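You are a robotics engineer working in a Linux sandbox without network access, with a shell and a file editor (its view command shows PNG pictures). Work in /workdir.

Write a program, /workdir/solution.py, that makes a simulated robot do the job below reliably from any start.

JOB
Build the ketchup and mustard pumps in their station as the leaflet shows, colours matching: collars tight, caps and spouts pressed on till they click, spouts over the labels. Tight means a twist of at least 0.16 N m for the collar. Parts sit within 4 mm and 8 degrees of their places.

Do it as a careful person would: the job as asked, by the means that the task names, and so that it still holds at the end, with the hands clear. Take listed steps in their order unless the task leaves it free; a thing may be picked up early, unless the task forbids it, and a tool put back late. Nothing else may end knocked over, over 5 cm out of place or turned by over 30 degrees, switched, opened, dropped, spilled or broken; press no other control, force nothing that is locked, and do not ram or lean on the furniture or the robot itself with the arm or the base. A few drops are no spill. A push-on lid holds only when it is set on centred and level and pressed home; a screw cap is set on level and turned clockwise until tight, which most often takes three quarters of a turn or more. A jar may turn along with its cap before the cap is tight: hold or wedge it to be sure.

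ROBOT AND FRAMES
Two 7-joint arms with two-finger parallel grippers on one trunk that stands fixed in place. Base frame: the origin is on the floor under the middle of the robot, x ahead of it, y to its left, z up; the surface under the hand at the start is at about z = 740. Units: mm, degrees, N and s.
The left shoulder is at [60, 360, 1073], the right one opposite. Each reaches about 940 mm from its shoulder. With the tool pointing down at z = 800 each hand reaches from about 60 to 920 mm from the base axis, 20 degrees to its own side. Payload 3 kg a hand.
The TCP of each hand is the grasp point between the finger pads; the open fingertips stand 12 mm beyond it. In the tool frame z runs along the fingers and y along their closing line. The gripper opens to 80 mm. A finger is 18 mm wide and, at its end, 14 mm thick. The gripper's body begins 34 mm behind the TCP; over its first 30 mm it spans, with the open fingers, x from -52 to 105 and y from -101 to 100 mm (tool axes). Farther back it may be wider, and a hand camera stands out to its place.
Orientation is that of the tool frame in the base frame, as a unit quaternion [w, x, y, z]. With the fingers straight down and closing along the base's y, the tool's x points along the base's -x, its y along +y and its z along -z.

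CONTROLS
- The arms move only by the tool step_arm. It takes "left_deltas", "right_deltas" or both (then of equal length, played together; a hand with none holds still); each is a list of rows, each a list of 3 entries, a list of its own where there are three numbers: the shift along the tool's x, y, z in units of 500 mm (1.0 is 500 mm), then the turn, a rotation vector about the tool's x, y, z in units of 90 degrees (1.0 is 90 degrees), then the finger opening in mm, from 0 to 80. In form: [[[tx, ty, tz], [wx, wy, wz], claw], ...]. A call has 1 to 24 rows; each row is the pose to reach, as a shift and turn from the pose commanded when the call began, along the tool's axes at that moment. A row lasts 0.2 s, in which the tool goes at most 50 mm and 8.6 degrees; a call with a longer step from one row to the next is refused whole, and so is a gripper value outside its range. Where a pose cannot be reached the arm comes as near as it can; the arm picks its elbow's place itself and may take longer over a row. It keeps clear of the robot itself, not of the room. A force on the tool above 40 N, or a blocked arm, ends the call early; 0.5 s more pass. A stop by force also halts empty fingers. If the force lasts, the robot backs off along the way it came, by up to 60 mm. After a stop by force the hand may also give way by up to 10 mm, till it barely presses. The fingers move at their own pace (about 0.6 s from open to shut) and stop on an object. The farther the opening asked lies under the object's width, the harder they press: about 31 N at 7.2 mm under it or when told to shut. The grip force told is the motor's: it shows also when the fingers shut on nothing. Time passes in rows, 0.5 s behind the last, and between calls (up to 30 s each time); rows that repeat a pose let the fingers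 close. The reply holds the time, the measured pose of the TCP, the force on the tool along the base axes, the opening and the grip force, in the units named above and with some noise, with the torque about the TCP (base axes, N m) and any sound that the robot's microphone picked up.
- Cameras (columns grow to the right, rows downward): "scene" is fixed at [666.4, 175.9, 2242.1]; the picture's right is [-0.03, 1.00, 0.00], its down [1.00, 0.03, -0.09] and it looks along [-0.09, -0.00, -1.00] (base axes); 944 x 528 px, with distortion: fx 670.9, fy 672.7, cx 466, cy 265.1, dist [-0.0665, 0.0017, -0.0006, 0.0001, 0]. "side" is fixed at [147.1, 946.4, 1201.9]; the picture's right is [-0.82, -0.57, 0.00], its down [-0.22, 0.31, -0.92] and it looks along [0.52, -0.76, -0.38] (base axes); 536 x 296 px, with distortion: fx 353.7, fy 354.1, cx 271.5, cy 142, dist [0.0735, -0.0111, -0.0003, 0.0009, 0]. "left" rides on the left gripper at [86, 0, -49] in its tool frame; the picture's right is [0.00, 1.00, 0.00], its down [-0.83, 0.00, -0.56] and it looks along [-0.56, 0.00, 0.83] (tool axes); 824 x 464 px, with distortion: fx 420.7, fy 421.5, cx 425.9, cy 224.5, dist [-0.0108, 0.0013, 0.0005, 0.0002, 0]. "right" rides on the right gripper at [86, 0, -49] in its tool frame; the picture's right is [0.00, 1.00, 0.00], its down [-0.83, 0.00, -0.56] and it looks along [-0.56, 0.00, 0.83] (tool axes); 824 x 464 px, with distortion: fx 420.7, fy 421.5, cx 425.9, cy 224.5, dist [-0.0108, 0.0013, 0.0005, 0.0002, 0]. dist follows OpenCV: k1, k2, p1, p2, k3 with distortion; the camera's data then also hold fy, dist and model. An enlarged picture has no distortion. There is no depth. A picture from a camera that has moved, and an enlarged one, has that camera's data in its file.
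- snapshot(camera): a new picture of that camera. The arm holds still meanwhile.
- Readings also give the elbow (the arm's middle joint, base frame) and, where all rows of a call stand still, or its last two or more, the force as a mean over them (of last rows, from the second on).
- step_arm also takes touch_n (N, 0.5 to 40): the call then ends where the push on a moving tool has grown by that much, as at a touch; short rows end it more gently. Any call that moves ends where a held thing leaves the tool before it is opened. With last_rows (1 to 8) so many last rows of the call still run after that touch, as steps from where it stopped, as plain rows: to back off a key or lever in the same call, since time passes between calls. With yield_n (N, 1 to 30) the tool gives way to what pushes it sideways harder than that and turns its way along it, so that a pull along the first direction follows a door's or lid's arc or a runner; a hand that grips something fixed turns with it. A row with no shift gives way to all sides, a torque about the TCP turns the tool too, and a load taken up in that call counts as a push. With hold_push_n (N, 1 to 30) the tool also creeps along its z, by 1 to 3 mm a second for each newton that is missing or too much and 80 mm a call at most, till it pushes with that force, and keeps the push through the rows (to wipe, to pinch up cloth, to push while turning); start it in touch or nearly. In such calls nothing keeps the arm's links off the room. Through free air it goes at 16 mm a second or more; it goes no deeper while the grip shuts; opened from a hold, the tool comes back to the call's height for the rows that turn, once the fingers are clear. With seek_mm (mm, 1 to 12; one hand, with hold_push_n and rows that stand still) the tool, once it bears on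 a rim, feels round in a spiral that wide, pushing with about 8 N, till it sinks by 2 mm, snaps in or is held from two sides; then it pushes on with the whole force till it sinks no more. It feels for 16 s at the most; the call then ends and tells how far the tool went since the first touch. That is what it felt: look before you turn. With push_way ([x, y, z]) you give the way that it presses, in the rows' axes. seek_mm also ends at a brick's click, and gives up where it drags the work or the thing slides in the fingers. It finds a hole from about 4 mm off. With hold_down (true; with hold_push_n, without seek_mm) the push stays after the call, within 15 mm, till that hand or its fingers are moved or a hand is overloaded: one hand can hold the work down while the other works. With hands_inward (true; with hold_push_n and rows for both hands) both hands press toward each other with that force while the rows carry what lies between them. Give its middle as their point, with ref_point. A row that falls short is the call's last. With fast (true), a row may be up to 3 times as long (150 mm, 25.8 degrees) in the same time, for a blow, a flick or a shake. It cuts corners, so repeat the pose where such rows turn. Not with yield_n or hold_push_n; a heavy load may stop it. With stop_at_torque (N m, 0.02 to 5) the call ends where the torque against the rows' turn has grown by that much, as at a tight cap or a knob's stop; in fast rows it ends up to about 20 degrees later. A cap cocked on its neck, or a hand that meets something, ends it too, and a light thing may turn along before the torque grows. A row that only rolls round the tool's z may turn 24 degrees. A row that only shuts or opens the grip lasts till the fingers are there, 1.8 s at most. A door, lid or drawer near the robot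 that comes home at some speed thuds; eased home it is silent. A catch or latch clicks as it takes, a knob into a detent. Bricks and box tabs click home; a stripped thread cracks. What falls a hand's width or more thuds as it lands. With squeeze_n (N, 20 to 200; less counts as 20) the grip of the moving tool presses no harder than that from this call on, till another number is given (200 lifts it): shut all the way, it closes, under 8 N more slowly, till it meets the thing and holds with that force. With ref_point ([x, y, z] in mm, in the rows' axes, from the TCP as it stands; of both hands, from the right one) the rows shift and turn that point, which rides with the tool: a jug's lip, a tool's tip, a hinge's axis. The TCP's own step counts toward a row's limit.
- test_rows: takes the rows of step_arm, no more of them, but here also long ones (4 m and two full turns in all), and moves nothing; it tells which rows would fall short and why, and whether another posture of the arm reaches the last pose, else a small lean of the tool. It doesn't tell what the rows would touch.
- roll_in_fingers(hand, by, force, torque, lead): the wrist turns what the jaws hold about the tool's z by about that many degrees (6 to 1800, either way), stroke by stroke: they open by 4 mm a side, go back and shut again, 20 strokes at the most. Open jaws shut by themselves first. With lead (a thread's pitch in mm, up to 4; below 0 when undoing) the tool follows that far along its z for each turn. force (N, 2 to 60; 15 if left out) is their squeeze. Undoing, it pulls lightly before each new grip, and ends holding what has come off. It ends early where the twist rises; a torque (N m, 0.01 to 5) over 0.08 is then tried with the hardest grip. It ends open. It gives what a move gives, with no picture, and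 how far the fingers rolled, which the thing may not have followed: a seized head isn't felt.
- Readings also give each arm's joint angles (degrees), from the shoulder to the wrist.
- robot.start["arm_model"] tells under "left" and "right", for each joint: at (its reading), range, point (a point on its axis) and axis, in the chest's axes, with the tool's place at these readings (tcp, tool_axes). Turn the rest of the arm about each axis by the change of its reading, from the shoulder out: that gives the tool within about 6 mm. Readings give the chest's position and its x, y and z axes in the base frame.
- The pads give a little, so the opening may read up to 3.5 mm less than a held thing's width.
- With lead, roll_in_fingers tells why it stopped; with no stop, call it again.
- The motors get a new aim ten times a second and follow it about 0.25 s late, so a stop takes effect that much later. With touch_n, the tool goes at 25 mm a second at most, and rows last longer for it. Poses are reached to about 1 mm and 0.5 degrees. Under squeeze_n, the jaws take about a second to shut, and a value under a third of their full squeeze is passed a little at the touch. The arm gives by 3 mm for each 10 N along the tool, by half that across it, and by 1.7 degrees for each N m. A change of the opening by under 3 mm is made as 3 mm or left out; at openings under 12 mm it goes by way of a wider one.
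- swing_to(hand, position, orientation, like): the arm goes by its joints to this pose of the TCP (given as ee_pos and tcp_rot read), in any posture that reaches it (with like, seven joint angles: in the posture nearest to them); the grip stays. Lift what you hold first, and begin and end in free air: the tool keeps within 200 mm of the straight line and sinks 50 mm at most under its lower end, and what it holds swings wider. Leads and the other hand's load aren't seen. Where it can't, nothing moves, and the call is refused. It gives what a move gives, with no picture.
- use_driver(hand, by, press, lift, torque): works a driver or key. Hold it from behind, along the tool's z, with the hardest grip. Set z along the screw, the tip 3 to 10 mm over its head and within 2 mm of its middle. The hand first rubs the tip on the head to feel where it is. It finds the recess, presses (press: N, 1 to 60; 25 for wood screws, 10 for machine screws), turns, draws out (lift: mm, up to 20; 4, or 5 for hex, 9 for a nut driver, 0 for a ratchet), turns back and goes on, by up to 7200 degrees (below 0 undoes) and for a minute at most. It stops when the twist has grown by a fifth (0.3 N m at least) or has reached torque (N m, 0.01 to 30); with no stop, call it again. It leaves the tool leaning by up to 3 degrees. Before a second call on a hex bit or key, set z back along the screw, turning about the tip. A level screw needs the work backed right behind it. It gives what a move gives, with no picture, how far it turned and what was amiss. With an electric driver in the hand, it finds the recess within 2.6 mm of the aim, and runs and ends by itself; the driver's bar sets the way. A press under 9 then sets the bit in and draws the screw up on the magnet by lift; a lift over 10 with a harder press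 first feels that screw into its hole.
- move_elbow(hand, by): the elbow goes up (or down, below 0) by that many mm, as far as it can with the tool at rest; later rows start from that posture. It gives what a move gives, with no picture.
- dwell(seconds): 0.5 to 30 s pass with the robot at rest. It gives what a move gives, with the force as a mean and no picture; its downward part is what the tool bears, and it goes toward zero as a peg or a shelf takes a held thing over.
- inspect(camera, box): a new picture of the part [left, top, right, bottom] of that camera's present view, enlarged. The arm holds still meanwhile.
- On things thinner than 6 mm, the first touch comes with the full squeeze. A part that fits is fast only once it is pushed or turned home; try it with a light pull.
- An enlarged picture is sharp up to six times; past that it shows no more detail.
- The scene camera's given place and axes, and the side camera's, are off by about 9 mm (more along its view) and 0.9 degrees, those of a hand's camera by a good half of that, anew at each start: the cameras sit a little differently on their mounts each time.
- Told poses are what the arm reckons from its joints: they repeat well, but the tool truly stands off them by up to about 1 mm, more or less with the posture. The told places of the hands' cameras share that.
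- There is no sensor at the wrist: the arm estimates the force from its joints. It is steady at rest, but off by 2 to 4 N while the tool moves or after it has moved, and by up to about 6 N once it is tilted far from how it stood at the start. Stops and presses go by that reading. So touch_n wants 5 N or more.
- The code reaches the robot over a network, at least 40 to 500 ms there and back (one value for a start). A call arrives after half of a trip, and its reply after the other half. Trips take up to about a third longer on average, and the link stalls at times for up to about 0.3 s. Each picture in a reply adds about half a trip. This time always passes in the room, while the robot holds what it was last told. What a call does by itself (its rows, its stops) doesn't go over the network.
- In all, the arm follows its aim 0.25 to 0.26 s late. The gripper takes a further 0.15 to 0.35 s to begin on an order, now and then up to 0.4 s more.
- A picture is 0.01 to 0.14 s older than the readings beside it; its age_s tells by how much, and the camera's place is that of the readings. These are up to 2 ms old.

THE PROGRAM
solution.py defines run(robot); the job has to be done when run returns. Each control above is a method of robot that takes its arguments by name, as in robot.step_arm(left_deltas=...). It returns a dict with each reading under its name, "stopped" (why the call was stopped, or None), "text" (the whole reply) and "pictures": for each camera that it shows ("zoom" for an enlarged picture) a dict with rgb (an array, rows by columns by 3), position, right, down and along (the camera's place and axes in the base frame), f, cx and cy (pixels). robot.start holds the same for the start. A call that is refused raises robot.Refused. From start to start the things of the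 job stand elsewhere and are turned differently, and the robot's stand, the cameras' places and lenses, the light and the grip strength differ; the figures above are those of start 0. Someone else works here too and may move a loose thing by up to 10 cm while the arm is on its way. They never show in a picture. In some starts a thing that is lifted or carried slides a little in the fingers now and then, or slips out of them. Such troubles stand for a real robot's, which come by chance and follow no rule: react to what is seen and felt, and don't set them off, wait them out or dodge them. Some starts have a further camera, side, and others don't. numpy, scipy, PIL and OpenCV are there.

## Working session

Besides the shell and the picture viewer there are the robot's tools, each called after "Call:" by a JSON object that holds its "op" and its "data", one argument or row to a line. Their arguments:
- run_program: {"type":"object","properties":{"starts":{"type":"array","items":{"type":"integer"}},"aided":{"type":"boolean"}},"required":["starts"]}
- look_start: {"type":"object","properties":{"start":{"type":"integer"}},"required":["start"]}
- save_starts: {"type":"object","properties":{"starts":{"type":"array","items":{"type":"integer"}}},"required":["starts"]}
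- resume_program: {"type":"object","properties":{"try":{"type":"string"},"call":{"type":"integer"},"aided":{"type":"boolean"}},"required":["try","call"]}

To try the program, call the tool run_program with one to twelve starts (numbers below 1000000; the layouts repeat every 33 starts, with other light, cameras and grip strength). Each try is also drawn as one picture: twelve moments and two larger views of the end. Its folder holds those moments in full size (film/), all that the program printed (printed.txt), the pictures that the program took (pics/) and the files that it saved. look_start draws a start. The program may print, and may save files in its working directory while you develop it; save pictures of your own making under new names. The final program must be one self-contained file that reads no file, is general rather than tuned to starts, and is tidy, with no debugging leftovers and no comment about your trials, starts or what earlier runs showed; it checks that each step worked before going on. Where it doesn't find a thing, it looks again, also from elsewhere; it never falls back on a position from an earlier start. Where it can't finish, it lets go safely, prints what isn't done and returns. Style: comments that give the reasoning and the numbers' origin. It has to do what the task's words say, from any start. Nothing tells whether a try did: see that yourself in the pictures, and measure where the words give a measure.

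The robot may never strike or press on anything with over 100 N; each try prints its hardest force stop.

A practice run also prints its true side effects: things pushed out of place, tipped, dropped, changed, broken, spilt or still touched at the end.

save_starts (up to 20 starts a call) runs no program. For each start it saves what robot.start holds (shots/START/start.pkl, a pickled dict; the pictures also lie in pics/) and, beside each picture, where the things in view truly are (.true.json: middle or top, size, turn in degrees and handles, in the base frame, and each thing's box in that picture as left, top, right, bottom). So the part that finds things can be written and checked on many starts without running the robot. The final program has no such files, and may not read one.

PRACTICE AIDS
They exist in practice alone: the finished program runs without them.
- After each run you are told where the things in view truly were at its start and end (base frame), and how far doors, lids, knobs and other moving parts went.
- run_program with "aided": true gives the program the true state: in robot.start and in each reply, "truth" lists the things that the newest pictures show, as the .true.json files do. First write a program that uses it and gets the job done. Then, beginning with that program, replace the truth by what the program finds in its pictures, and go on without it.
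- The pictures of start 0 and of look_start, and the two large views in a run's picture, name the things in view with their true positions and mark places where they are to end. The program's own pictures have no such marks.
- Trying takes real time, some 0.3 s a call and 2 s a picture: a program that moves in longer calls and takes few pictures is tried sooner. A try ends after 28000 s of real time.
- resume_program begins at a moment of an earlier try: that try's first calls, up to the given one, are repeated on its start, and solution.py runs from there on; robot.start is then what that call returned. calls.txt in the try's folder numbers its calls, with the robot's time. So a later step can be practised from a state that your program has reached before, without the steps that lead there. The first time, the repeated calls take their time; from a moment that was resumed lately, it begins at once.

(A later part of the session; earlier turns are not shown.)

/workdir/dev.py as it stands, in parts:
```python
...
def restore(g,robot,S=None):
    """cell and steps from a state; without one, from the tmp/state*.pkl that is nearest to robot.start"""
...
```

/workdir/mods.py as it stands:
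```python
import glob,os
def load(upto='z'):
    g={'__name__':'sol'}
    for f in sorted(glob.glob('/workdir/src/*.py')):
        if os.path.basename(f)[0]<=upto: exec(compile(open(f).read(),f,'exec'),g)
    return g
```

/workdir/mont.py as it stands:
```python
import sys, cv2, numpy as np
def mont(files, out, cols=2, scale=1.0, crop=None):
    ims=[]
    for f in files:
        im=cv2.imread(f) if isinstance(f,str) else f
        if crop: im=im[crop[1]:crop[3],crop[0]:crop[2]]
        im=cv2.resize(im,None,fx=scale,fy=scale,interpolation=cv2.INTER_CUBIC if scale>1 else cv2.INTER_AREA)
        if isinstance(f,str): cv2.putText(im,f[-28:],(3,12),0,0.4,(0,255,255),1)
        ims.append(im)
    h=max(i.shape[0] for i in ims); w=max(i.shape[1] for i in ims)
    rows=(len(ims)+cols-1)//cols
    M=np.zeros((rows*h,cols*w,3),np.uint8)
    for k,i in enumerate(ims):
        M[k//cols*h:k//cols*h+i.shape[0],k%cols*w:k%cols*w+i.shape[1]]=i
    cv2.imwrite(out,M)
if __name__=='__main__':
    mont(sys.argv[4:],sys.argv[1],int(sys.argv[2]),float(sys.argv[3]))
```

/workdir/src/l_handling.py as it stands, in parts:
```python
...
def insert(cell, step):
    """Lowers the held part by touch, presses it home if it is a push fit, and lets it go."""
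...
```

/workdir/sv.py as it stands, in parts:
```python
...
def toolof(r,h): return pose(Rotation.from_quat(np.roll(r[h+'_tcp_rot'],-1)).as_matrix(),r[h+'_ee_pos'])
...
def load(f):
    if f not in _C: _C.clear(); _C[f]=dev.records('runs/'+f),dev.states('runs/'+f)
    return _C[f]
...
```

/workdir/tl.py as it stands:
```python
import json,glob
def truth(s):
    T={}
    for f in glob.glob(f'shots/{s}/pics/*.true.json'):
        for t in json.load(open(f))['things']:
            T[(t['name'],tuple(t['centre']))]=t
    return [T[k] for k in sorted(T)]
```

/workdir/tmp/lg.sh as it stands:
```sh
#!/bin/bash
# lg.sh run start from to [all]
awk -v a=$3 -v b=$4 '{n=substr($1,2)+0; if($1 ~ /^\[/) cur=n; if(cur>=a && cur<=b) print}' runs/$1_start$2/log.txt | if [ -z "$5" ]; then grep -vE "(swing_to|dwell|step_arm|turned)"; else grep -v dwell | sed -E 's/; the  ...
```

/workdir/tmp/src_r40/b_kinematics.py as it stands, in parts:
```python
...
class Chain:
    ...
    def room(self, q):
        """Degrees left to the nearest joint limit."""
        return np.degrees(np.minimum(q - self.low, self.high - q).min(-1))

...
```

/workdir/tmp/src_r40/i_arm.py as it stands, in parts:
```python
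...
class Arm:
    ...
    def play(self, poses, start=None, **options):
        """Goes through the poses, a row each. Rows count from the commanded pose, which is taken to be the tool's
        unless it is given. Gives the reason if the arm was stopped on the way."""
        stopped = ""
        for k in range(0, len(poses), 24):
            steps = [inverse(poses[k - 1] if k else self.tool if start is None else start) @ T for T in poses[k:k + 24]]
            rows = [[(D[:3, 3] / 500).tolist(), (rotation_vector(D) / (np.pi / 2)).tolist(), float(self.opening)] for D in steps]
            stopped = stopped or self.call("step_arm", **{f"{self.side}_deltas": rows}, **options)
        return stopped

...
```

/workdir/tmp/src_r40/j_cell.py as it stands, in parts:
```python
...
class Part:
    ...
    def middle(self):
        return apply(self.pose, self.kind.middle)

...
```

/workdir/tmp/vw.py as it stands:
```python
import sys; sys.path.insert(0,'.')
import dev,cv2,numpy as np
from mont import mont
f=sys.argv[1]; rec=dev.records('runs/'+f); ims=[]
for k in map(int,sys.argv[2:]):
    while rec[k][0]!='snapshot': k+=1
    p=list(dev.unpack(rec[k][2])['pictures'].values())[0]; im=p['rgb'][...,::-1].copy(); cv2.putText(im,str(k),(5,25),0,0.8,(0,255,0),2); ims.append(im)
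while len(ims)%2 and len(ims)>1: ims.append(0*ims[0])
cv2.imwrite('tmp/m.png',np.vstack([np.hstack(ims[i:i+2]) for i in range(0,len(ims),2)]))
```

Call:
{"op": "run_program", "data": {
  "starts": [168,170,171,175,177,179,181,186,189,194],
  "aided": true
}}

```text
start 168: the program ran to its end; ended at 1209 s after 678 calls; force stops 1, the hardest at 40 N; side effects: none; picture: runs/040_start168/film.png
truly, at the start (base frame, mm): sauce station middle [656.0, 104.0, 787.0], turned -89.0 degrees; pump body middle [798.0, 464.0, 807.0], turned -95.0 degrees; valve ball middle [855.0, 209.0, 747.0], turned -27.0 degrees; valve ball middle [527.0, 202.0, 747.0], turned -9.0 degrees; spring middle [874.0, 17.0, 775.0], turned 112.0 degrees; plunger middle [770.0, 161.0, 777.0], turned -110.0 degrees; pump body middle [784.0, -289.0, 807.0], turned -91.0 degrees; valve ball middle [752.0, -85.0, 747.0], turned -106.0 degrees; valve ball middle [563.0, -56.0, 747.0], turned -9.0 degrees; spring middle [757.0, 243.0, 775.0], turned -45.0 degrees; plunger middle [807.0, 33.0, 777.0], turned -97.0 degrees; collar middle [525.0, 251.0, 749.0], turned -174.0 degrees; plunger cap middle [594.0, 388.0, 759.0], turned -149.0 degrees; spout middle [708.0, 529.0, 754.0], turned -137.0 degrees; collar middle [807.0, -48.0, 749.0], turned 141.0 degrees; plunger cap middle [634.0, -106.0, 756.0], turned -16.0 degrees
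truly, at the end (base frame, mm): sauce station middle [659.0, 71.0, 787.0], turned -89.0 degrees; pump body middle [659.0, 136.0, 806.0], turned -89.0 degrees; valve ball middle [675.0, 137.0, 763.0], turned -67.0 degrees; valve ball middle [625.0, 136.0, 847.0], turned -133.0 degrees; spring middle [678.0, 6.0, 796.0], turned 129.0 degrees; plunger middle [674.0, 137.0, 869.0], turned -126.0 degrees; pump body middle [661.0, 5.0, 806.0], turned -89.0 degrees; spring middle [674.0, 137.0, 796.0], turned -43.0 degrees; plunger middle [677.0, 6.0, 869.0], turned 49.0 degrees; collar middle [675.0, 137.0, 853.0], turned 99.0 degrees; plunger cap middle [674.0, 137.0, 906.0], turned -124.0 degrees; spout middle [599.0, 136.0, 870.0], turned -90.0 degrees; collar middle [677.0, 5.0, 853.0], turned -144.0 degrees; plunger cap middle [677.0, 6.0, 906.0], turned -94.0 degrees; spout middle [601.0, 3.0, 870.0], turned -87.0 degrees
red pump's outlet ball: the left arm met something
red pump's spout: the red spout has to be taken anew
Both pumps are built.

start 170: the program ran to its end; ended at 1339 s after 677 calls; force stops 0; side effects: none; picture: runs/040_start170/film.png
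truly, at the start (base frame, mm): sauce station middle [626.0, -9.0, 787.0], turned 176.0 degrees; pump body middle [747.0, 344.0, 807.0], turned -84.0 degrees; valve ball middle [504.0, 95.0, 747.0], turned -9.0 degrees; valve ball middle [537.0, 99.0, 747.0], turned 89.0 degrees; spring middle [747.0, 251.0, 783.0], turned -112.0 degrees; plunger middle [809.0, 117.0, 749.0], turned -2.0 degrees; pump body middle [550.0, -318.0, 785.0], turned 22.0 degrees; valve ball middle [571.0, -183.0, 747.0], turned 49.0 degrees; valve ball middle [643.0, -508.0, 747.0], turned 167.0 degrees; spring middle [759.0, -275.0, 783.0], turned 111.0 degrees; plunger middle [733.0, -423.0, 785.0], turned 145.0 degrees; collar middle [573.0, 244.0, 757.0], turned 146.0 degrees; plunger cap middle [612.0, 411.0, 756.0], turned 113.0 degrees; spout middle [558.0, 331.0, 760.0], turned -118.0 degrees; collar middle [827.0, -418.0, 749.0], turned 75.0 degrees; plunger cap middle [491.0, -387.0, 759.0], turned -59.0 degrees
truly, at the end (base frame, mm): sauce station middle [590.0, -9.0, 787.0], turned 175.0 degrees; pump body middle [657.0, -14.0, 806.0], turned 175.0 degrees; valve ball middle [660.0, 20.0, 847.0], turned -8.0 degrees; valve ball middle [655.0, -30.0, 763.0], turned 21.0 degrees; plunger middle [656.0, -30.0, 869.0], turned 130.0 degrees; pump body middle [524.0, -3.0, 806.0], turned 176.0 degrees; spring middle [522.0, -19.0, 796.0], turned 78.0 degrees; plunger middle [522.0, -19.0, 869.0], turned 61.0 degrees; collar middle [655.0, -30.0, 853.0], turned 140.0 degrees; plunger cap middle [656.0, -30.0, 906.0], turned -170.0 degrees; spout middle [662.0, 45.0, 870.0], turned 175.0 degrees; collar middle [522.0, -19.0, 853.0], turned 81.0 degrees; plunger cap middle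 [522.0, -19.0, 906.0], turned -59.0 degrees; spout middle [528.0, 56.0, 870.0], turned 176.0 degrees
red pump's outlet ball: test shove
Both pumps are built.

start 171: the program ran to its end; ended at 1554 s after 688 calls; force stops 0; side effects: none; picture: runs/040_start171/film.png
truly, at the start (base frame, mm): sauce station middle [668.0, 136.0, 787.0], turned -91.0 degrees; pump body middle [682.0, 499.0, 807.0], turned -91.0 degrees; valve ball middle [706.0, 641.0, 747.0], turned -81.0 degrees; valve ball middle [649.0, 578.0, 747.0], turned -92.0 degrees; spring middle [537.0, 159.0, 775.0], turned 80.0 degrees; plunger middle [574.0, 465.0, 785.0], turned -147.0 degrees; pump body middle [720.0, -195.0, 807.0], turned -90.0 degrees; valve ball middle [467.0, -222.0, 747.0], turned -169.0 degrees; valve ball middle [544.0, 2.0, 747.0], turned 146.0 degrees; spring middle [809.0, 69.0, 775.0], turned -53.0 degrees; plunger middle [527.0, -167.0, 785.0], turned -145.0 degrees; collar middle [816.0, 305.0, 749.0], turned 4.0 degrees; plunger cap middle [564.0, 340.0, 759.0], turned 152.0 degrees; spout middle [526.0, 551.0, 760.0], turned 150.0 degrees; collar middle [505.0, -289.0, 749.0], turned -26.0 degrees; plunger cap middle [810.0, 9.0, 751.0], turned -54.0 degrees
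truly, at the end (base frame, mm): sauce station middle [669.0, 116.0, 787.0], turned -91.0 degrees; pump body middle [671.0, 181.0, 806.0], turned -91.0 degrees; valve ball middle [687.0, 181.0, 763.0], turned 73.0 degrees; valve ball middle [636.0, 51.0, 847.0], turned 27.0 degrees; spring middle [688.0, 181.0, 796.0], turned 84.0 degrees; plunger middle [687.0, 182.0, 869.0], turned -158.0 degrees; pump body middle [669.0, 50.0, 806.0], turned -91.0 degrees; spring middle [684.0, 52.0, 796.0], turned 156.0 degrees; plunger middle [685.0, 50.0, 869.0], turned -101.0 degrees; collar middle [687.0, 181.0, 853.0], turned -4.0 degrees; plunger cap middle [687.0, 182.0, 906.0], turned -175.0 degrees; spout middle [611.0, 182.0, 870.0], turned -90.0 degrees; collar middle [685.0, 50.0, 853.0], turned -105.0 degrees; plunger cap middle [685.0, 50.0, 906.0], turned 74.0 degrees; spout middle [609.0, 51.0, 870.0], turned -91.0 degrees
red pump's outlet ball: test shove
red pump's outlet ball: no hand gets at the steel ball
Both pumps are built.

start 175: the program ran to its end; ended at 1444 s after 712 calls; force stops 1, the hardest at 40 N; side effects: none; picture: runs/040_start175/film.png
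truly, at the start (base frame, mm): sauce station middle [644.0, 65.0, 787.0], turned -179.0 degrees; pump body middle [767.0, 476.0, 807.0], turned -85.0 degrees; valve ball middle [512.0, 271.0, 747.0], turned -39.0 degrees; valve ball middle [808.0, 252.0, 747.0], turned 83.0 degrees; spring middle [880.0, 399.0, 751.0], turned -86.0 degrees; plunger middle [677.0, 537.0, 785.0], turned -35.0 degrees; pump body middle [741.0, -297.0, 807.0], turned -98.0 degrees; valve ball middle [558.0, -309.0, 755.0], turned 167.0 degrees; valve ball middle [647.0, 165.0, 747.0], turned -107.0 degrees; spring middle [858.0, -226.0, 751.0], turned 81.0 degrees; plunger middle [733.0, -56.0, 777.0], turned 118.0 degrees; collar middle [655.0, 341.0, 757.0], turned 31.0 degrees; plunger cap middle [580.0, 216.0, 751.0], turned 49.0 degrees; spout middle [582.0, 492.0, 760.0], turned -2.0 degrees; collar middle [464.0, -6.0, 749.0], turned 32.0 degrees; plunger cap middle [611.0, -96.0, 756.0], turned 96.0 degrees
truly, at the end (base frame, mm): sauce station middle [607.0, 65.0, 787.0], turned -179.0 degrees; pump body middle [674.0, 65.0, 806.0], turned -179.0 degrees; valve ball middle [674.0, 49.0, 763.0], turned -94.0 degrees; spring middle [674.0, 48.0, 796.0], turned 21.0 degrees; plunger middle [674.0, 49.0, 869.0], turned -39.0 degrees; pump body middle [542.0, 64.0, 806.0], turned -179.0 degrees; valve ball middle [542.0, 48.0, 763.0], turned -24.0 degrees; plunger middle [542.0, 47.0, 869.0], turned 29.0 degrees; collar middle [674.0, 49.0, 853.0], turned 35.0 degrees; plunger cap middle [674.0, 49.0, 906.0], turned 107.0 degrees; spout middle [673.0, 125.0, 870.0], turned -179.0 degrees; collar middle [542.0, 48.0, 853.0], turned 136.0 degrees; plunger cap middle [542.0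, 47.0, 906.0], turned 29.0 degrees; spout middle [541.0, 123.0, 870.0], turned -179.0 degrees
red pump's outlet ball: test shove
Both pumps are built.

start 177: the program ran to its end; ended at 1536 s after 840 calls; force stops 0; side effects: none; picture: runs/040_start177/film.png
truly, at the start (base frame, mm): sauce station middle [703.0, -10.0, 787.0], turned -86.0 degrees; pump body middle [674.0, 515.0, 783.0], turned 141.0 degrees; valve ball middle [555.0, 71.0, 747.0], turned -14.0 degrees; valve ball middle [782.0, 269.0, 755.0], turned 81.0 degrees; spring middle [817.0, -4.0, 775.0], turned -113.0 degrees; plunger middle [595.0, 248.0, 785.0], turned -23.0 degrees; pump body middle [720.0, -345.0, 807.0], turned -90.0 degrees; valve ball middle [656.0, -228.0, 755.0], turned 93.0 degrees; valve ball middle [478.0, 5.0, 747.0], turned 87.0 degrees; spring middle [453.0, -328.0, 751.0], turned 88.0 degrees; plunger middle [624.0, -441.0, 777.0], turned 15.0 degrees; collar middle [770.0, 439.0, 754.0], turned 169.0 degrees; plunger cap middle [551.0, -7.0, 751.0], turned -174.0 degrees; spout middle [470.0, 297.0, 752.0], turned -170.0 degrees; collar middle [605.0, -285.0, 757.0], turned -90.0 degrees; plunger cap middle [487.0, -452.0, 751.0], turned -94.0 degrees
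truly, at the end (base frame, mm): sauce station middle [706.0, -30.0, 787.0], turned -86.0 degrees; pump body middle [702.0, 35.0, 806.0], turned -86.0 degrees; spring middle [717.0, 36.0, 796.0], turned 77.0 degrees; plunger middle [718.0, 36.0, 869.0], turned -26.0 degrees; pump body middle [711.0, -96.0, 806.0], turned -85.0 degrees; spring middle [728.0, -94.0, 796.0], turned -148.0 degrees; plunger middle [727.0, -95.0, 869.0], turned 23.0 degrees; collar middle [718.0, 36.0, 853.0], turned 104.0 degrees; plunger cap middle [718.0, 36.0, 906.0], turned -171.0 degrees; spout middle [642.0, 32.0, 870.0], turned -87.0 degrees; collar middle [727.0, -95.0, 853.0], turned -114.0 degrees; plunger cap middle [727.0, -95.0, 906.0], turned -84.0 degrees; spout middle [652.0, -101.0, 870.0], turned -86.0 degrees
red pump's body: the right hand got no hold of the red body
red pump's body: the right hand got no hold of the red body
red pump's body: the red body has to be taken anew
yellow pump's spring: the steel spring isn't where it was
red pump's outlet ball: test shove
Both pumps are built.

start 179: the program ran to its end; ended at 1421 s after 765 calls; force stops 1, the hardest at 40 N; side effects: none; picture: runs/040_start179/film.png
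truly, at the start (base frame, mm): sauce station middle [705.0, 176.0, 787.0], turned 173.0 degrees; pump body middle [567.0, 331.0, 781.0], turned 37.0 degrees; valve ball middle [589.0, 38.0, 747.0], turned -57.0 degrees; valve ball middle [522.0, 293.0, 747.0], turned -116.0 degrees; spring middle [873.0, 167.0, 775.0], turned -100.0 degrees; plunger middle [750.0, 47.0, 777.0], turned 0.0 degrees; pump body middle [775.0, -284.0, 807.0], turned -98.0 degrees; valve ball middle [523.0, -279.0, 747.0], turned -163.0 degrees; valve ball middle [674.0, -111.0, 755.0], turned -145.0 degrees; spring middle [519.0, -217.0, 775.0], turned 80.0 degrees; plunger middle [649.0, 28.0, 777.0], turned -111.0 degrees; collar middle [521.0, 179.0, 749.0], turned 29.0 degrees; plunger cap middle [783.0, 294.0, 759.0], turned 143.0 degrees; spout middle [630.0, 508.0, 760.0], turned 153.0 degrees; collar middle [744.0, -31.0, 749.0], turned -160.0 degrees; plunger cap middle [678.0, -164.0, 759.0], turned -81.0 degrees
truly, at the end (base frame, mm): sauce station middle [720.0, 173.0, 787.0], turned 173.0 degrees; pump body middle [786.0, 164.0, 806.0], turned 173.0 degrees; plunger middle [784.0, 148.0, 869.0], turned -74.0 degrees; pump body middle [655.0, 181.0, 806.0], turned 173.0 degrees; valve ball middle [653.0, 165.0, 763.0], turned -115.0 degrees; valve ball middle [659.0, 215.0, 847.0], turned -20.0 degrees; spring middle [653.0, 164.0, 796.0], turned 82.0 degrees; plunger middle [654.0, 166.0, 869.0], turned -165.0 degrees; collar middle [784.0, 148.0, 853.0], turned -112.0 degrees; plunger cap middle [784.0, 148.0, 906.0], turned -85.0 degrees; spout middle [793.0, 223.0, 870.0], turned 175.0 degrees; collar middle [653.0, 165.0, 853.0], turned -170.0 degrees; plunger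 cap middle [654.0, 166.0, 906.0], turned -30.0 degrees; spout middle [663.0, 241.0, 870.0], turned 173.0 degrees
red pump's outlet ball: the left arm met something
red pump's spout: the red spout has to be taken anew
Both pumps are built.

start 181: the program ran to its end; ended at 1251 s after 692 calls; force stops 0; side effects: none; picture: runs/040_start181/film.png
truly, at the start (base frame, mm): sauce station middle [643.0, -3.0, 787.0], turned -80.0 degrees; pump body middle [735.0, 336.0, 807.0], turned -90.0 degrees; valve ball middle [484.0, 432.0, 747.0], turned -51.0 degrees; valve ball middle [461.0, 214.0, 747.0], turned -15.0 degrees; spring middle [759.0, 69.0, 775.0], turned 156.0 degrees; plunger middle [443.0, 286.0, 746.0], turned -87.0 degrees; pump body middle [747.0, -333.0, 807.0], turned -90.0 degrees; valve ball middle [557.0, -299.0, 755.0], turned 3.0 degrees; valve ball middle [504.0, 55.0, 747.0], turned 162.0 degrees; spring middle [688.0, -248.0, 783.0], turned -29.0 degrees; plunger middle [609.0, -175.0, 785.0], turned 5.0 degrees; collar middle [619.0, 201.0, 757.0], turned 87.0 degrees; plunger cap middle [486.0, 358.0, 751.0], turned -55.0 degrees; spout middle [587.0, 360.0, 760.0], turned -123.0 degrees; collar middle [474.0, -316.0, 749.0], turned -34.0 degrees; plunger cap middle [601.0, -453.0, 751.0], turned 55.0 degrees
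truly, at the end (base frame, mm): sauce station middle [645.0, -13.0, 787.0], turned -80.0 degrees; pump body middle [635.0, 51.0, 806.0], turned -80.0 degrees; valve ball middle [651.0, 54.0, 763.0], turned -91.0 degrees; valve ball middle [602.0, 46.0, 847.0], turned -167.0 degrees; spring middle [652.0, 55.0, 796.0], turned 117.0 degrees; plunger middle [651.0, 55.0, 869.0], turned 156.0 degrees; pump body middle [658.0, -79.0, 806.0], turned -80.0 degrees; valve ball middle [624.0, -84.0, 847.0], turned -10.0 degrees; plunger middle [674.0, -76.0, 869.0], turned -40.0 degrees; collar middle [651.0, 54.0, 853.0], turned 144.0 degrees; plunger cap middle [651.0, 55.0, 906.0], turned -67.0 degrees; spout middle [576.0, 41.0, 870.0], turned -80.0 degrees; collar middle [674.0, -76.0, 853.0], turned -32.0 degrees; plunger cap middle [674.0, -76.0, 906.0], turned 54.0 degrees; spout middle [599.0, -88.0, 870.0], turned -81.0 degrees
red pump's outlet ball: test shove
Both pumps are built.

start 186: the program ran to its end; ended at 1513 s after 764 calls; force stops 1, the hardest at 40 N; side effects: none; picture: runs/040_start186/film.png
truly, at the start (base frame, mm): sauce station middle [681.0, -80.0, 787.0], turned 3.0 degrees; pump body middle [771.0, 340.0, 807.0], turned -90.0 degrees; valve ball middle [562.0, 48.0, 747.0], turned 170.0 degrees; valve ball middle [623.0, 55.0, 747.0], turned -130.0 degrees; spring middle [597.0, 107.0, 775.0], turned 34.0 degrees; plunger middle [688.0, 112.0, 777.0], turned -145.0 degrees; pump body middle [818.0, -432.0, 807.0], turned -82.0 degrees; valve ball middle [778.0, -325.0, 755.0], turned 94.0 degrees; valve ball middle [720.0, -285.0, 755.0], turned -148.0 degrees; spring middle [640.0, -198.0, 775.0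], turned 74.0 degrees; plunger middle [623.0, -371.0, 785.0], turned -75.0 degrees; collar middle [848.0, 221.0, 754.0], turned -171.0 degrees; plunger cap middle [677.0, 39.0, 751.0], turned -48.0 degrees; spout middle [563.0, 374.0, 760.0], turned 34.0 degrees; collar middle [543.0, -311.0, 749.0], turned 7.0 degrees; plunger cap middle [879.0, -302.0, 756.0], turned -151.0 degrees
truly, at the end (base frame, mm): sauce station middle [682.0, -79.0, 787.0], turned 3.0 degrees; pump body middle [617.0, -81.0, 806.0], turned 3.0 degrees; spring middle [616.0, -65.0, 796.0], turned 34.0 degrees; plunger middle [617.0, -65.0, 869.0], turned -140.0 degrees; pump body middle [749.0, -76.0, 806.0], turned 3.0 degrees; plunger middle [749.0, -60.0, 869.0], turned -68.0 degrees; collar middle [617.0, -65.0, 853.0], turned -138.0 degrees; plunger cap middle [617.0, -65.0, 906.0], turned 22.0 degrees; spout middle [621.0, -141.0, 870.0], turned 4.0 degrees; collar middle [749.0, -60.0, 853.0], turned 15.0 degrees; plunger cap middle [749.0, -60.0, 906.0], turned -138.0 degrees; spout middle [752.0, -136.0, 870.0], turned 3.0 degrees
red pump's outlet ball: the right arm met something
yellow pump's spout: the yellow spout has to be taken anew
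Both pumps are built.

start 189: the program ran to its end; ended at 1559 s after 859 calls; force stops 0; side effects: none; picture: runs/040_start189/film.png
truly, at the start (base frame, mm): sauce station middle [704.0, 162.0, 787.0], turned -88.0 degrees; pump body middle [770.0, 495.0, 807.0], turned -90.0 degrees; valve ball middle [560.0, 244.0, 747.0], turned 77.0 degrees; valve ball middle [686.0, 562.0, 755.0], turned -45.0 degrees; spring middle [808.0, 108.0, 775.0], turned 148.0 degrees; plunger middle [717.0, 329.0, 785.0], turned 40.0 degrees; pump body middle [770.0, -195.0, 807.0], turned -90.0 degrees; valve ball middle [600.0, 263.0, 747.0], turned 79.0 degrees; valve ball middle [877.0, -112.0, 747.0], turned -143.0 degrees; spring middle [593.0, 85.0, 775.0], turned -167.0 degrees; plunger middle [591.0, 180.0, 777.0], turned 0.0 degrees; collar middle [519.0, 402.0, 749.0], turned -113.0 degrees; plunger cap middle [935.0, 474.0, 751.0], turned 69.0 degrees; spout middle [837.0, 373.0, 757.0], turned 20.0 degrees; collar middle [608.0, -316.0, 749.0], turned 127.0 degrees; plunger cap middle [554.0, 24.0, 751.0], turned 179.0 degrees
truly, at the end (base frame, mm): sauce station middle [705.0, 130.0, 787.0], turned -87.0 degrees; pump body middle [703.0, 195.0, 806.0], turned -87.0 degrees; valve ball middle [725.0, 65.0, 763.0], turned 109.0 degrees; valve ball middle [719.0, 196.0, 763.0], turned -69.0 degrees; plunger middle [719.0, 196.0, 869.0], turned 105.0 degrees; pump body middle [709.0, 65.0, 806.0], turned -87.0 degrees; valve ball middle [669.0, 193.0, 847.0], turned -173.0 degrees; valve ball middle [877.0, -112.0, 747.0], turned -143.0 degrees; spring middle [725.0, 66.0, 796.0], turned -164.0 degrees; plunger middle [725.0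, 65.0, 869.0], turned 2.0 degrees; collar middle [719.0, 196.0, 853.0], turned -105.0 degrees; plunger cap middle [719.0, 196.0, 906.0], turned -37.0 degrees; spout middle [837.0, 373.0, 757.0], turned 20.0 degrees; collar middle [725.0, 65.0, 853.0], turned 58.0 degrees; plunger cap middle [725.0, 65.0, 906.0], turned 179.0 degrees; spout middle [584.0, -175.0, 760.0], turned -172.0 degrees
yellow pump's body: the right hand got no hold of the steel ball
yellow pump's body: the right hand got no hold of the steel ball
yellow pump's body: the right hand got no hold of the steel ball
red pump's outlet ball: test shove
yellow pump's outlet ball: the right hand got no hold of the steel ball
yellow pump's outlet ball: the steel ball is nowhere to be seen
yellow pump's outlet ball: the steel ball is nowhere to be seen
cut short in dev

start 194: the program ran to its end; ended at 1778 s after 913 calls; force stops 0; side effects: none; picture: runs/040_start194/film.png
truly, at the start (base frame, mm): sauce station middle [720.0, -100.0, 787.0], turned -90.0 degrees; pump body middle [770.0, 245.0, 807.0], turned -90.0 degrees; valve ball middle [696.0, 358.0, 747.0], turned -111.0 degrees; spring middle [562.0, 134.0, 783.0], turned 89.0 degrees; plunger middle [603.0, 165.0, 785.0], turned -135.0 degrees; pump body middle [770.0, -445.0, 807.0], turned -90.0 degrees; spring middle [526.0, -369.0, 775.0], turned 24.0 degrees; plunger middle [556.0, -195.0, 777.0], turned -154.0 degrees; collar middle [582.0, -84.0, 749.0], turned 131.0 degrees; plunger cap middle [534.0, 201.0, 751.0], turned 128.0 degrees; spout middle [630.0, 367.0, 752.0], turned -32.0 degrees; collar middle [549.0, -426.0, 755.0], turned -22.0 degrees; plunger cap middle [618.0, -186.0, 751.0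], turned -22.0 degrees; spout middle [746.0, -578.0, 752.0], turned 138.0 degrees; draining board middle [695.0, -395.0, 788.0], turned -90.0 degrees; draining board middle [695.0, 195.0, 788.0], turned -90.0 degrees
truly, at the end (base frame, mm): sauce station middle [722.0, -132.0, 787.0], turned -90.0 degrees; pump body middle [723.0, -67.0, 806.0], turned -90.0 degrees; spring middle [739.0, -67.0, 796.0], turned 90.0 degrees; plunger middle [739.0, -67.0, 869.0], turned -128.0 degrees; pump body middle [724.0, -198.0, 806.0], turned -90.0 degrees; spring middle [741.0, -199.0, 796.0], turned 23.0 degrees; plunger middle [740.0, -198.0, 869.0], turned -147.0 degrees; collar middle [739.0, -67.0, 853.0], turned 163.0 degrees; plunger cap middle [739.0, -67.0, 906.0], turned 96.0 degrees; spout middle [663.0, -67.0, 870.0], turned -90.0 degrees; collar middle [740.0, -198.0, 853.0], turned 24.0 degrees; plunger cap middle [740.0, -198.0, 906.0], turned -47.0 degrees; spout middle [664.0, -198.0, 870.0], turned -90.0 degrees
red pump's cap: the red cap slipped out of the left hand
yellow pump's cap: the yellow cap isn't where it was
red pump's outlet ball: test shove
Both pumps are built.
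```

```bash
cd /workdir; for s in 168 170 175 179 186 181 177; do k=$(grep SHOVE runs/040_start$s/log.txt | sed -E 's/^\[([0-9]+) .*/\1/'); echo "== $s"; grep SHOVE runs/040_start$s/log.txt | cut -c1-150; W=175 tmp/lg.sh 040 $s $((k+2)) $((k+7)) all | grep -v swing | head -6; grep -E "\] station" runs/040_start$s/log.txt | tail -1; done
```

```text
== 168
[464 827s] SHOVE left 0.0492922536777635 [653.5 252.2 824.9] [  0.6 -42.   -0. ] 0.004562593047122486
[468 836s] left [653.5 253.3 854.2] F [ 0.8  1.8 -0.9] M [-10.   9.  -1.] gap 49.6 
[469 838s] left [652.9 252.4 825.3] F [ 0.1  0.4 -2.9] M [-8. 14. -8.] gap 49.6 
[470 841s] left [655.  213.4 826. ] F [ 2.5  0.2 -1.5] M [ 2. 21. -1.] gap 49.6 STOP 13 (left hand): the force on the tool passed its limit at 40 N (the readings are from afte
[470 841s] PRINT red pump's outlet ball: the left arm met something
[471 842s] left [655.  213.6 905.6] F [ 0.9 -1.4 -3.3] M [10. -1. -6.] gap 49.6  stops so far: 1, the hardest at 40 N
[490 869s] station [659.2  71.8 835. ] moved (np.float64(30.6364739292881), np.float64(0.2971503612909946))
== 170
[515 1008s] SHOVE right 0.1755894857332162 [774.7 -19.7 825. ] [-41.9   3.2  -0. ] 0.0
[518 1017s] right [774.4 -20.2 854.3] F [-2.8  0.2  2.2] M [ -3. -34.  -4.] gap 50.4 
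[519 1019s] right [774.2 -20.1 825.3] F [-1.7  0.4  1.9] M [  5. -26.  -4.] gap 50.4 
[520 1023s] right [730.6 -18.4 827.7] F [12.6 -1.   1.9] M [ 4. -1.  8.] gap 50.4 
[521 1024s] right [731.4 -14.4 824.4] F [3.1 0.8 3.8] M [ -2. -11.  -8.] gap 50.2 
[521 1024s] PRINT red pump's outlet ball: test shove
[522 1025s] right [730.2 -13.5 902.2] F [-1.5  1.8  2. ] M [-23. -19. -11.] gap 50.4 
[543 1059s] station [589.6  -8.8 835. ] moved (np.float64(7.245011926824954), np.float64(0.49187639088616336))
== 175
[532 1085s] SHOVE left 0.09999323015884046 [793.   68.8 825. ] [-42.   -0.7  -0. ] 0.008522779299011475
[536 1097s] left [793.   68.2 854.8] F [-2.  -0.4 -1.5] M [-10. -12.  -2.] gap 49.5 
[537 1099s] left [793.1  68.6 824.7] F [-2.1  1.7 -0.3] M [-43. -28.   7.] gap 49.5 
[538 1102s] left [748.7  70.8 827.4] F [14.3  2.  -1.7] M [-17.  10.  -1.] gap 49.5 
[539 1103s] left [749.   67.1 824.5] F [2.1 3.8 3.3] M [-51.  -9.  22.] gap 49.5 
[539 1103s] PRINT red pump's outlet ball: test shove
[559 1139s] station [607.5  64.5 835. ] moved (np.float64(6.556984607586879), np.float64(0.11084264135744969))
== 179
[553 1020s] SHOVE left 0.00038207085695760593 [556.4 193.8 825. ] [41.7 -5.2 -0. ] 0.0
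[557 1029s] left [555.  193.2 855. ] F [-0.2  2.1  0.4] M [-13.  -5.  -3.] gap 49.6 
[558 1031s] left [556.7 194.3 824.7] F [-0.1  3.1  0.4] M [-23.  -8.   7.] gap 49.6 
[559 1033s] left [579.2 190.1 825.5] F [ 0.4  2.3 -0.1] M [-41.   5. -14.] gap 49.6 STOP 9 (left hand): the force on the tool passed its limit at 40 N (the readings are from a
[559 1033s] PRINT red pump's outlet ball: the left arm met something
[560 1034s] left [578.8 190.5 904.9] F [-0.4  3.2 -0.9] M [-36. -15. -18.] gap 49.6  stops so far: 1, the hardest at 40 N
[579 1058s] station [719.9 172.2 835. ] moved (np.float64(14.958250240053502), np.float64(0.008707285035785436))
== 186
[563 1103s] SHOVE right 5.422976629597121e-05 [530.7 -86.6 825. ] [42.  2. -0.] 0.0
[566 1110s] right [530.4 -85.7 855.5] F [-1.9  0.1  0.4] M [  9. -28.   4.] gap 49.6 
[567 1112s] right [531.3 -86.4 825.4] F [-0.5  0.6 -0.9] M [-1. -2. 20.] gap 49.6 
[568 1114s] right [540.8 -85.9 824.7] F [-1.9  1.  -0.2] M [-12. -24.   7.] gap 49.6 STOP 6 (right hand): the force on the tool passed its limit at 40 N (the readings are from
[568 1114s] PRINT red pump's outlet ball: the right arm met something
[569 1116s] right [541.1 -86.1 904.6] F [-0.9  1.6 -1.6] M [ -8. -13.   0.] gap 49.6  stops so far: 1, the hardest at 40 N
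[570 1118s] right [ 541.5  -86.4 1039.7] F [-1.4  0.5  0. ] M [-14. -16.   2.] gap 49.6  stops so far: 1, the hardest at 40 N
[588 1144s] station [682.3 -79.5 835. ] moved (np.float64(1.739178044062507), np.float64(0.2866378694578473))
== 181
[514 923s] SHOVE left 0.04164532325460924 [617.8 145.4 825. ] [  2.8 -16.8  -0. ] 0.0
[518 932s] left [617.2 144.8 855.4] F [ 0.1  1.6 -1.1] M [-18. -11.  -1.] gap 49.9 
[519 934s] left [617.7 145.9 824.4] F [ 0.7  0.6 -0.7] M [-2. -7.  1.] gap 49.9 
[520 936s] left [621.6 128.6 825.3] F [-5.4 19.   2.7] M [-39.   4. -19.] gap 50.2 
[521 936s] left [621.6 128.6 825.3] F [ 0.6 16.6  1.1] M [-34.   8. -19.] gap 50.2 
[521 936s] PRINT red pump's outlet ball: test shove
[543 966s] station [645.5 -13.  835. ] moved (np.float64(6.289900153070012), np.float64(0.31551641950252346))
== 177
[582 1102s] SHOVE left 0.04673265183090771 [693.6 139.1 825. ] [  1.8 -27.9  -0. ] 0.0
[586 1113s] left [693.7 139.6 855.2] F [-1.7  1.8  0.7] M [-5. -5.  4.] gap 49.6 
[587 1114s] left [693.2 138.8 825.2] F [-0.1 -1.4  0.8] M [26. 15. -1.] gap 49.6 
[588 1117s] left [697.2 111.4 825.4] F [-4.4 16.3  3.7] M [-24.   2.  -1.] gap 49.8 
[589 1118s] left [697.2 111.4 825.3] F [ 1.3 13.2  3.7] M [-21.  13.   0.] gap 49.8 
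[589 1118s] PRINT red pump's outlet ball: test shove
[692 1254s] station [706.3 -30.6 835. ] moved (np.float64(8.017878591394513), np.float64(0.34800240294402773))
```

```bash
cd /workdir && for r in 040_start189 039_start156 038_start123; do echo "== $r"; grep -A9 -E "PICK steel ball right" runs/$r/log.txt | grep -vE "dwell|swing_to" | grep -E "PICK|confirm|\[8[67][0-9]|PRINT|PUSH" | sed -E 's/; the commanded pose[^;]*//; s/stopped in row/STOP/; s/the force on the tool changed by as much as was asked/touch/; s/step_arm //' | cut -c1-160 | head -24; done
```

```text
== 040_start189
[134 225s] PICK steel ball right cost 12.0 lean 23 rel 23 [ 0.1 -2.5  9.2] 14 -3.5
[140 256s] confirm steel ball [ 876.1 -111.6  747. ] 0.56 moved [0.4 0.  0.2] ERR [-0.8 -0.5 -0.3] tilt 0/0
[142 260s] PRINT yellow pump's body: the right hand got no hold of the steel ball
[157 284s] PICK steel ball right cost 14.2 lean 23 rel 23 [ 0.1 -1.   9. ] 14 -3.5
[161 311s] confirm steel ball [ 876.3 -111.7  747. ] 0.58 moved [ 0.3 -0.1  0.1] ERR [-0.6 -0.4 -0.3] tilt 0/0
[163 315s] PRINT yellow pump's body: the right hand got no hold of the steel ball
[178 338s] PICK steel ball right cost 12.3 lean 22 rel 22 [ 0.1 -1.6  8.6] 14 -3.5
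[182 370s] confirm steel ball [ 875.2 -111.8  747. ] 0.62 moved [ 0.6  0.1 -0.2] ERR [ 1.6  0.4 -0.7] tilt 0/0
[184 374s] PRINT yellow pump's body: the right hand got no hold of the steel ball
[694 1287s] PICK steel ball right cost 14.3 lean 25 rel 25 [-0.  -0.3  8.8] 14 -3.5
[699 1327s] confirm steel ball [ 877.4 -111.8  747. ] 0.53 moved [1.  0.1 0.5] ERR [ 0.3 -0.3  0.2] tilt 0/0
[700 1329s] PRINT yellow pump's outlet ball: the right hand got no hold of the steel ball
== 039_start156
[81 130s] PICK steel ball right cost 12.2 lean 22 rel 22 [ 0.  -0.2  8.7] 14 -3.5
[85 167s] confirm steel ball [ 877.6 -113.7  747. ] 0.59 moved [0.6 0.1 0.2] ERR [0.4 1.7 0.2] tilt 0/0
[87 173s] PRINT red pump's body: the right hand got no hold of the steel ball
[201 488s] PICK steel ball right cost 7.8 lean 23 rel 23 [-0.  -0.5  8.9] 14 -3.5
[205 506s] confirm steel ball [ 876.4 -112.5  747. ] 0.61 moved [ 1.   0.8 -0.4] ERR [ 0.6 -0.5 -0.2] tilt 0/0
[207 509s] PRINT yellow pump's body: the right hand got no hold of the steel ball
[222 533s] PICK steel ball right cost 10.7 lean 22 rel 22 [ 0.  -0.4  8.7] 14 -3.5
[226 558s] confirm steel ball [ 877.8 -113.5  747. ] 0.58 moved [0.3 0.3 0.1] ERR [0.6 1.5 0.3] tilt 0/0
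== 038_start123
[136 248s] PICK steel ball right cost 10.6 lean 22 rel 22 [ 0.1 -1.3  9.1] 14 -3.5
[142 278s] confirm steel ball [ 875.6 -111.7  747. ] 0.58 moved [ 0.7 -0.  -0.3] ERR [ 1.3  0.5 -0.5] tilt 0/0
[144 283s] PRINT yellow pump's body: the right hand got no hold of the steel ball
[159 304s] PICK steel ball right cost 12.9 lean 22 rel 22 [ 0.2 -2.1  9. ] 14 -3.5
[163 335s] confirm steel ball [ 876.  -111.3  747. ] 0.61 moved [ 0.4  0.2 -0.2] ERR [ 0.9  0.8 -0.4] tilt 0/0
[165 339s] PRINT yellow pump's body: the right hand got no hold of the steel ball
[180 362s] PICK steel ball right cost 12.3 lean 22 rel 22 [ 0.1 -0.9  8.7] 14 -3.5
[184 387s] confirm steel ball [ 877.1 -111.6  747. ] 0.58 moved [-0.3 -0.4 -0.1] ERR [ 0.1 -0.4  0. ] tilt 0/0
[704 1392s] PICK steel ball right cost 1.3 lean 6 rel 6 [-0.  -0.8  7.5] 14 0.8
[708 1399s] confirm steel ball [ 573.  -242.5  755. ] 0.58 moved [-0.1  0.1 -0. ] ERR [-1.   0.5 -0.1] tilt 0/22
```

```bash
cd /workdir && for k in 139 160 181 697; do W=165 tmp/lg.sh 040 189 $k $((k+3)) all | grep -v confirm; echo; done; W=165 tmp/lg.sh 039 156 225 228 all;  W=165 tmp/lg.sh 038 123 183 186 all; python tmp/vw.py 040_start189 139 149 && cat > tmp/s58.py <<'E'
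import sys; sys.path.insert(0,'.')
from sv import *
rec,S=load('040_start189')
cell,steps=dev.restore(G,None,dict(S[157],start=rec[0][2]))
print(np.c_[cell.room.low,cell.room.high].round()[[0,9,10,11,15]])
print([(str(p),p.middle.round()) for p in cell.parts if p.pose is not None and p.middle[0]>700 and p.middle[1]<100])
for k in 141,162,183,699,700:
    r=rec[k][2]
    if 'right_ee_pos' in r: T=toolof(r,'right'); print(k,T[:3,3],'z',T[:3,2]*100,'x',T[:3,0]*100,r['right_joint angles'],r['text'][:0])
E
python tmp/s58.py
```

```text
[141 259s] right [ 875.  -110.8  763.5] F [-0.3  1.1  2.5] M [-7. 10. 17.] gap 23.0 STOP 2 (right hand): touch
[142 260s] right [ 877.3 -112.3  759.8] F [2.4 0.2 2.2] M [-19.  27.  23.] gap 23.0 STOP 1 (right hand): touch
[142 260s] PRINT yellow pump's body: the right hand got no hold of the steel ball

[162 314s] right [ 873.8 -112.4  763.8] F [-1.3  0.2  2.6] M [ 0. -2.  2.] gap 23.0 STOP 2 (right hand): touch
[163 315s] right [ 874.4 -112.4  763.5] F [-1.  -0.1  1.5] M [7. 4. 8.] gap 23.0 STOP 1 (right hand): touch
[163 315s] PRINT yellow pump's body: the right hand got no hold of the steel ball

[183 373s] right [ 874.  -111.7  769.2] F [1.  0.9 2.5] M [-5. 16. 18.] gap 23.0 STOP 2 (right hand): touch
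[184 374s] right [ 872.7 -111.9  768.8] F [ 0.3 -0.1  3. ] M [-19.  12.  20.] gap 23.0 STOP 1 (right hand): touch
[184 374s] PRINT yellow pump's body: the right hand got no hold of the steel ball

[697 1326s] right [ 853.3 -108.8  811.1] F [ 0.7 -0.8 10. ] M [-28.  24.  16.] gap 23.0 
[700 1329s] right [ 853.3 -108.5  810.9] F [-0.4  0.4  2.4] M [-11.  -3.  14.] gap 23.0 STOP 1 (right hand): touch
[700 1329s] PRINT yellow pump's outlet ball: the right hand got no hold of the steel ball

[226 558s] confirm steel ball [ 877.8 -113.5  747. ] 0.58 moved [0.3 0.3 0.1] ERR [0.6 1.5 0.3] tilt 0/0
[227 562s] right [ 877.6 -113.   755.2] F [3.1 2.5 1.3] M [-13.  23.  22.] gap 23.0 
[228 564s] right [ 877.8 -113.2  755.2] F [5.  2.8 0.1] M [-13.  55.  14.] gap 12.3 
[228 564s] SETDOWN steel ball [ 634.  -176.   762.5] 4.3
[184 387s] confirm steel ball [ 877.1 -111.6  747. ] 0.58 moved [-0.3 -0.4 -0.1] ERR [ 0.1 -0.4  0. ] tilt 0/0
[185 391s] right [ 875.9 -112.2  761.1] F [ 1.2  0.3 -1. ] M [  1. -24.  -8.] gap 23.4 STOP 2 (right hand): touch
[186 392s] right [ 877.7 -111.6  757.8] F [1.4 0.9 1.6] M [ 7.  1. -3.] gap 23.4 
[[ 885.  -33.  740. 1146.  417. 1025.]
 [ 554. -266.  740.  834.  -26.  748.]
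 [ 713. -145.  748.  825. -140.  837.]
 [ 713. -250.  748.  825. -245.  837.]
 [ 772.  -88.  748.  806.  -54.  758.]]
[('yellow body', array([ 769., -195.,  838.])), ('steel ball', array([ 876., -112.,  747.]))]
141 [ 875.2 -111.6  763.3] z [ 38.6   1.4 -92.2] x [92.2  3.  38.6] [25.6, 78.7, -16.6, 45.1, 12.9, 35.9, -165.7] 
162 [ 873.9 -113.1  763.7] z [ 38.5   3.5 -92.2] x [91.7  9.5 38.7] [13.9, 76.4, 6.5, 47.5, -17.2, 34.7, -159.3] 
183 [ 874.1 -112.4  769.1] z [ 37.2   2.4 -92.8] x [-92.3  -9.3 -37.3] [8.5, 78.1, 18.8, 45.1, -33.3, 39.3, 26.2] 
700 [ 853.4 -109.2  810.8] z [ 42.5  -4.8 -90.4] x [89.9 -9.6 42.8] [12.9, 64.0, 8.2, 63.7, -31.7, 32.5, -134.8] 
```

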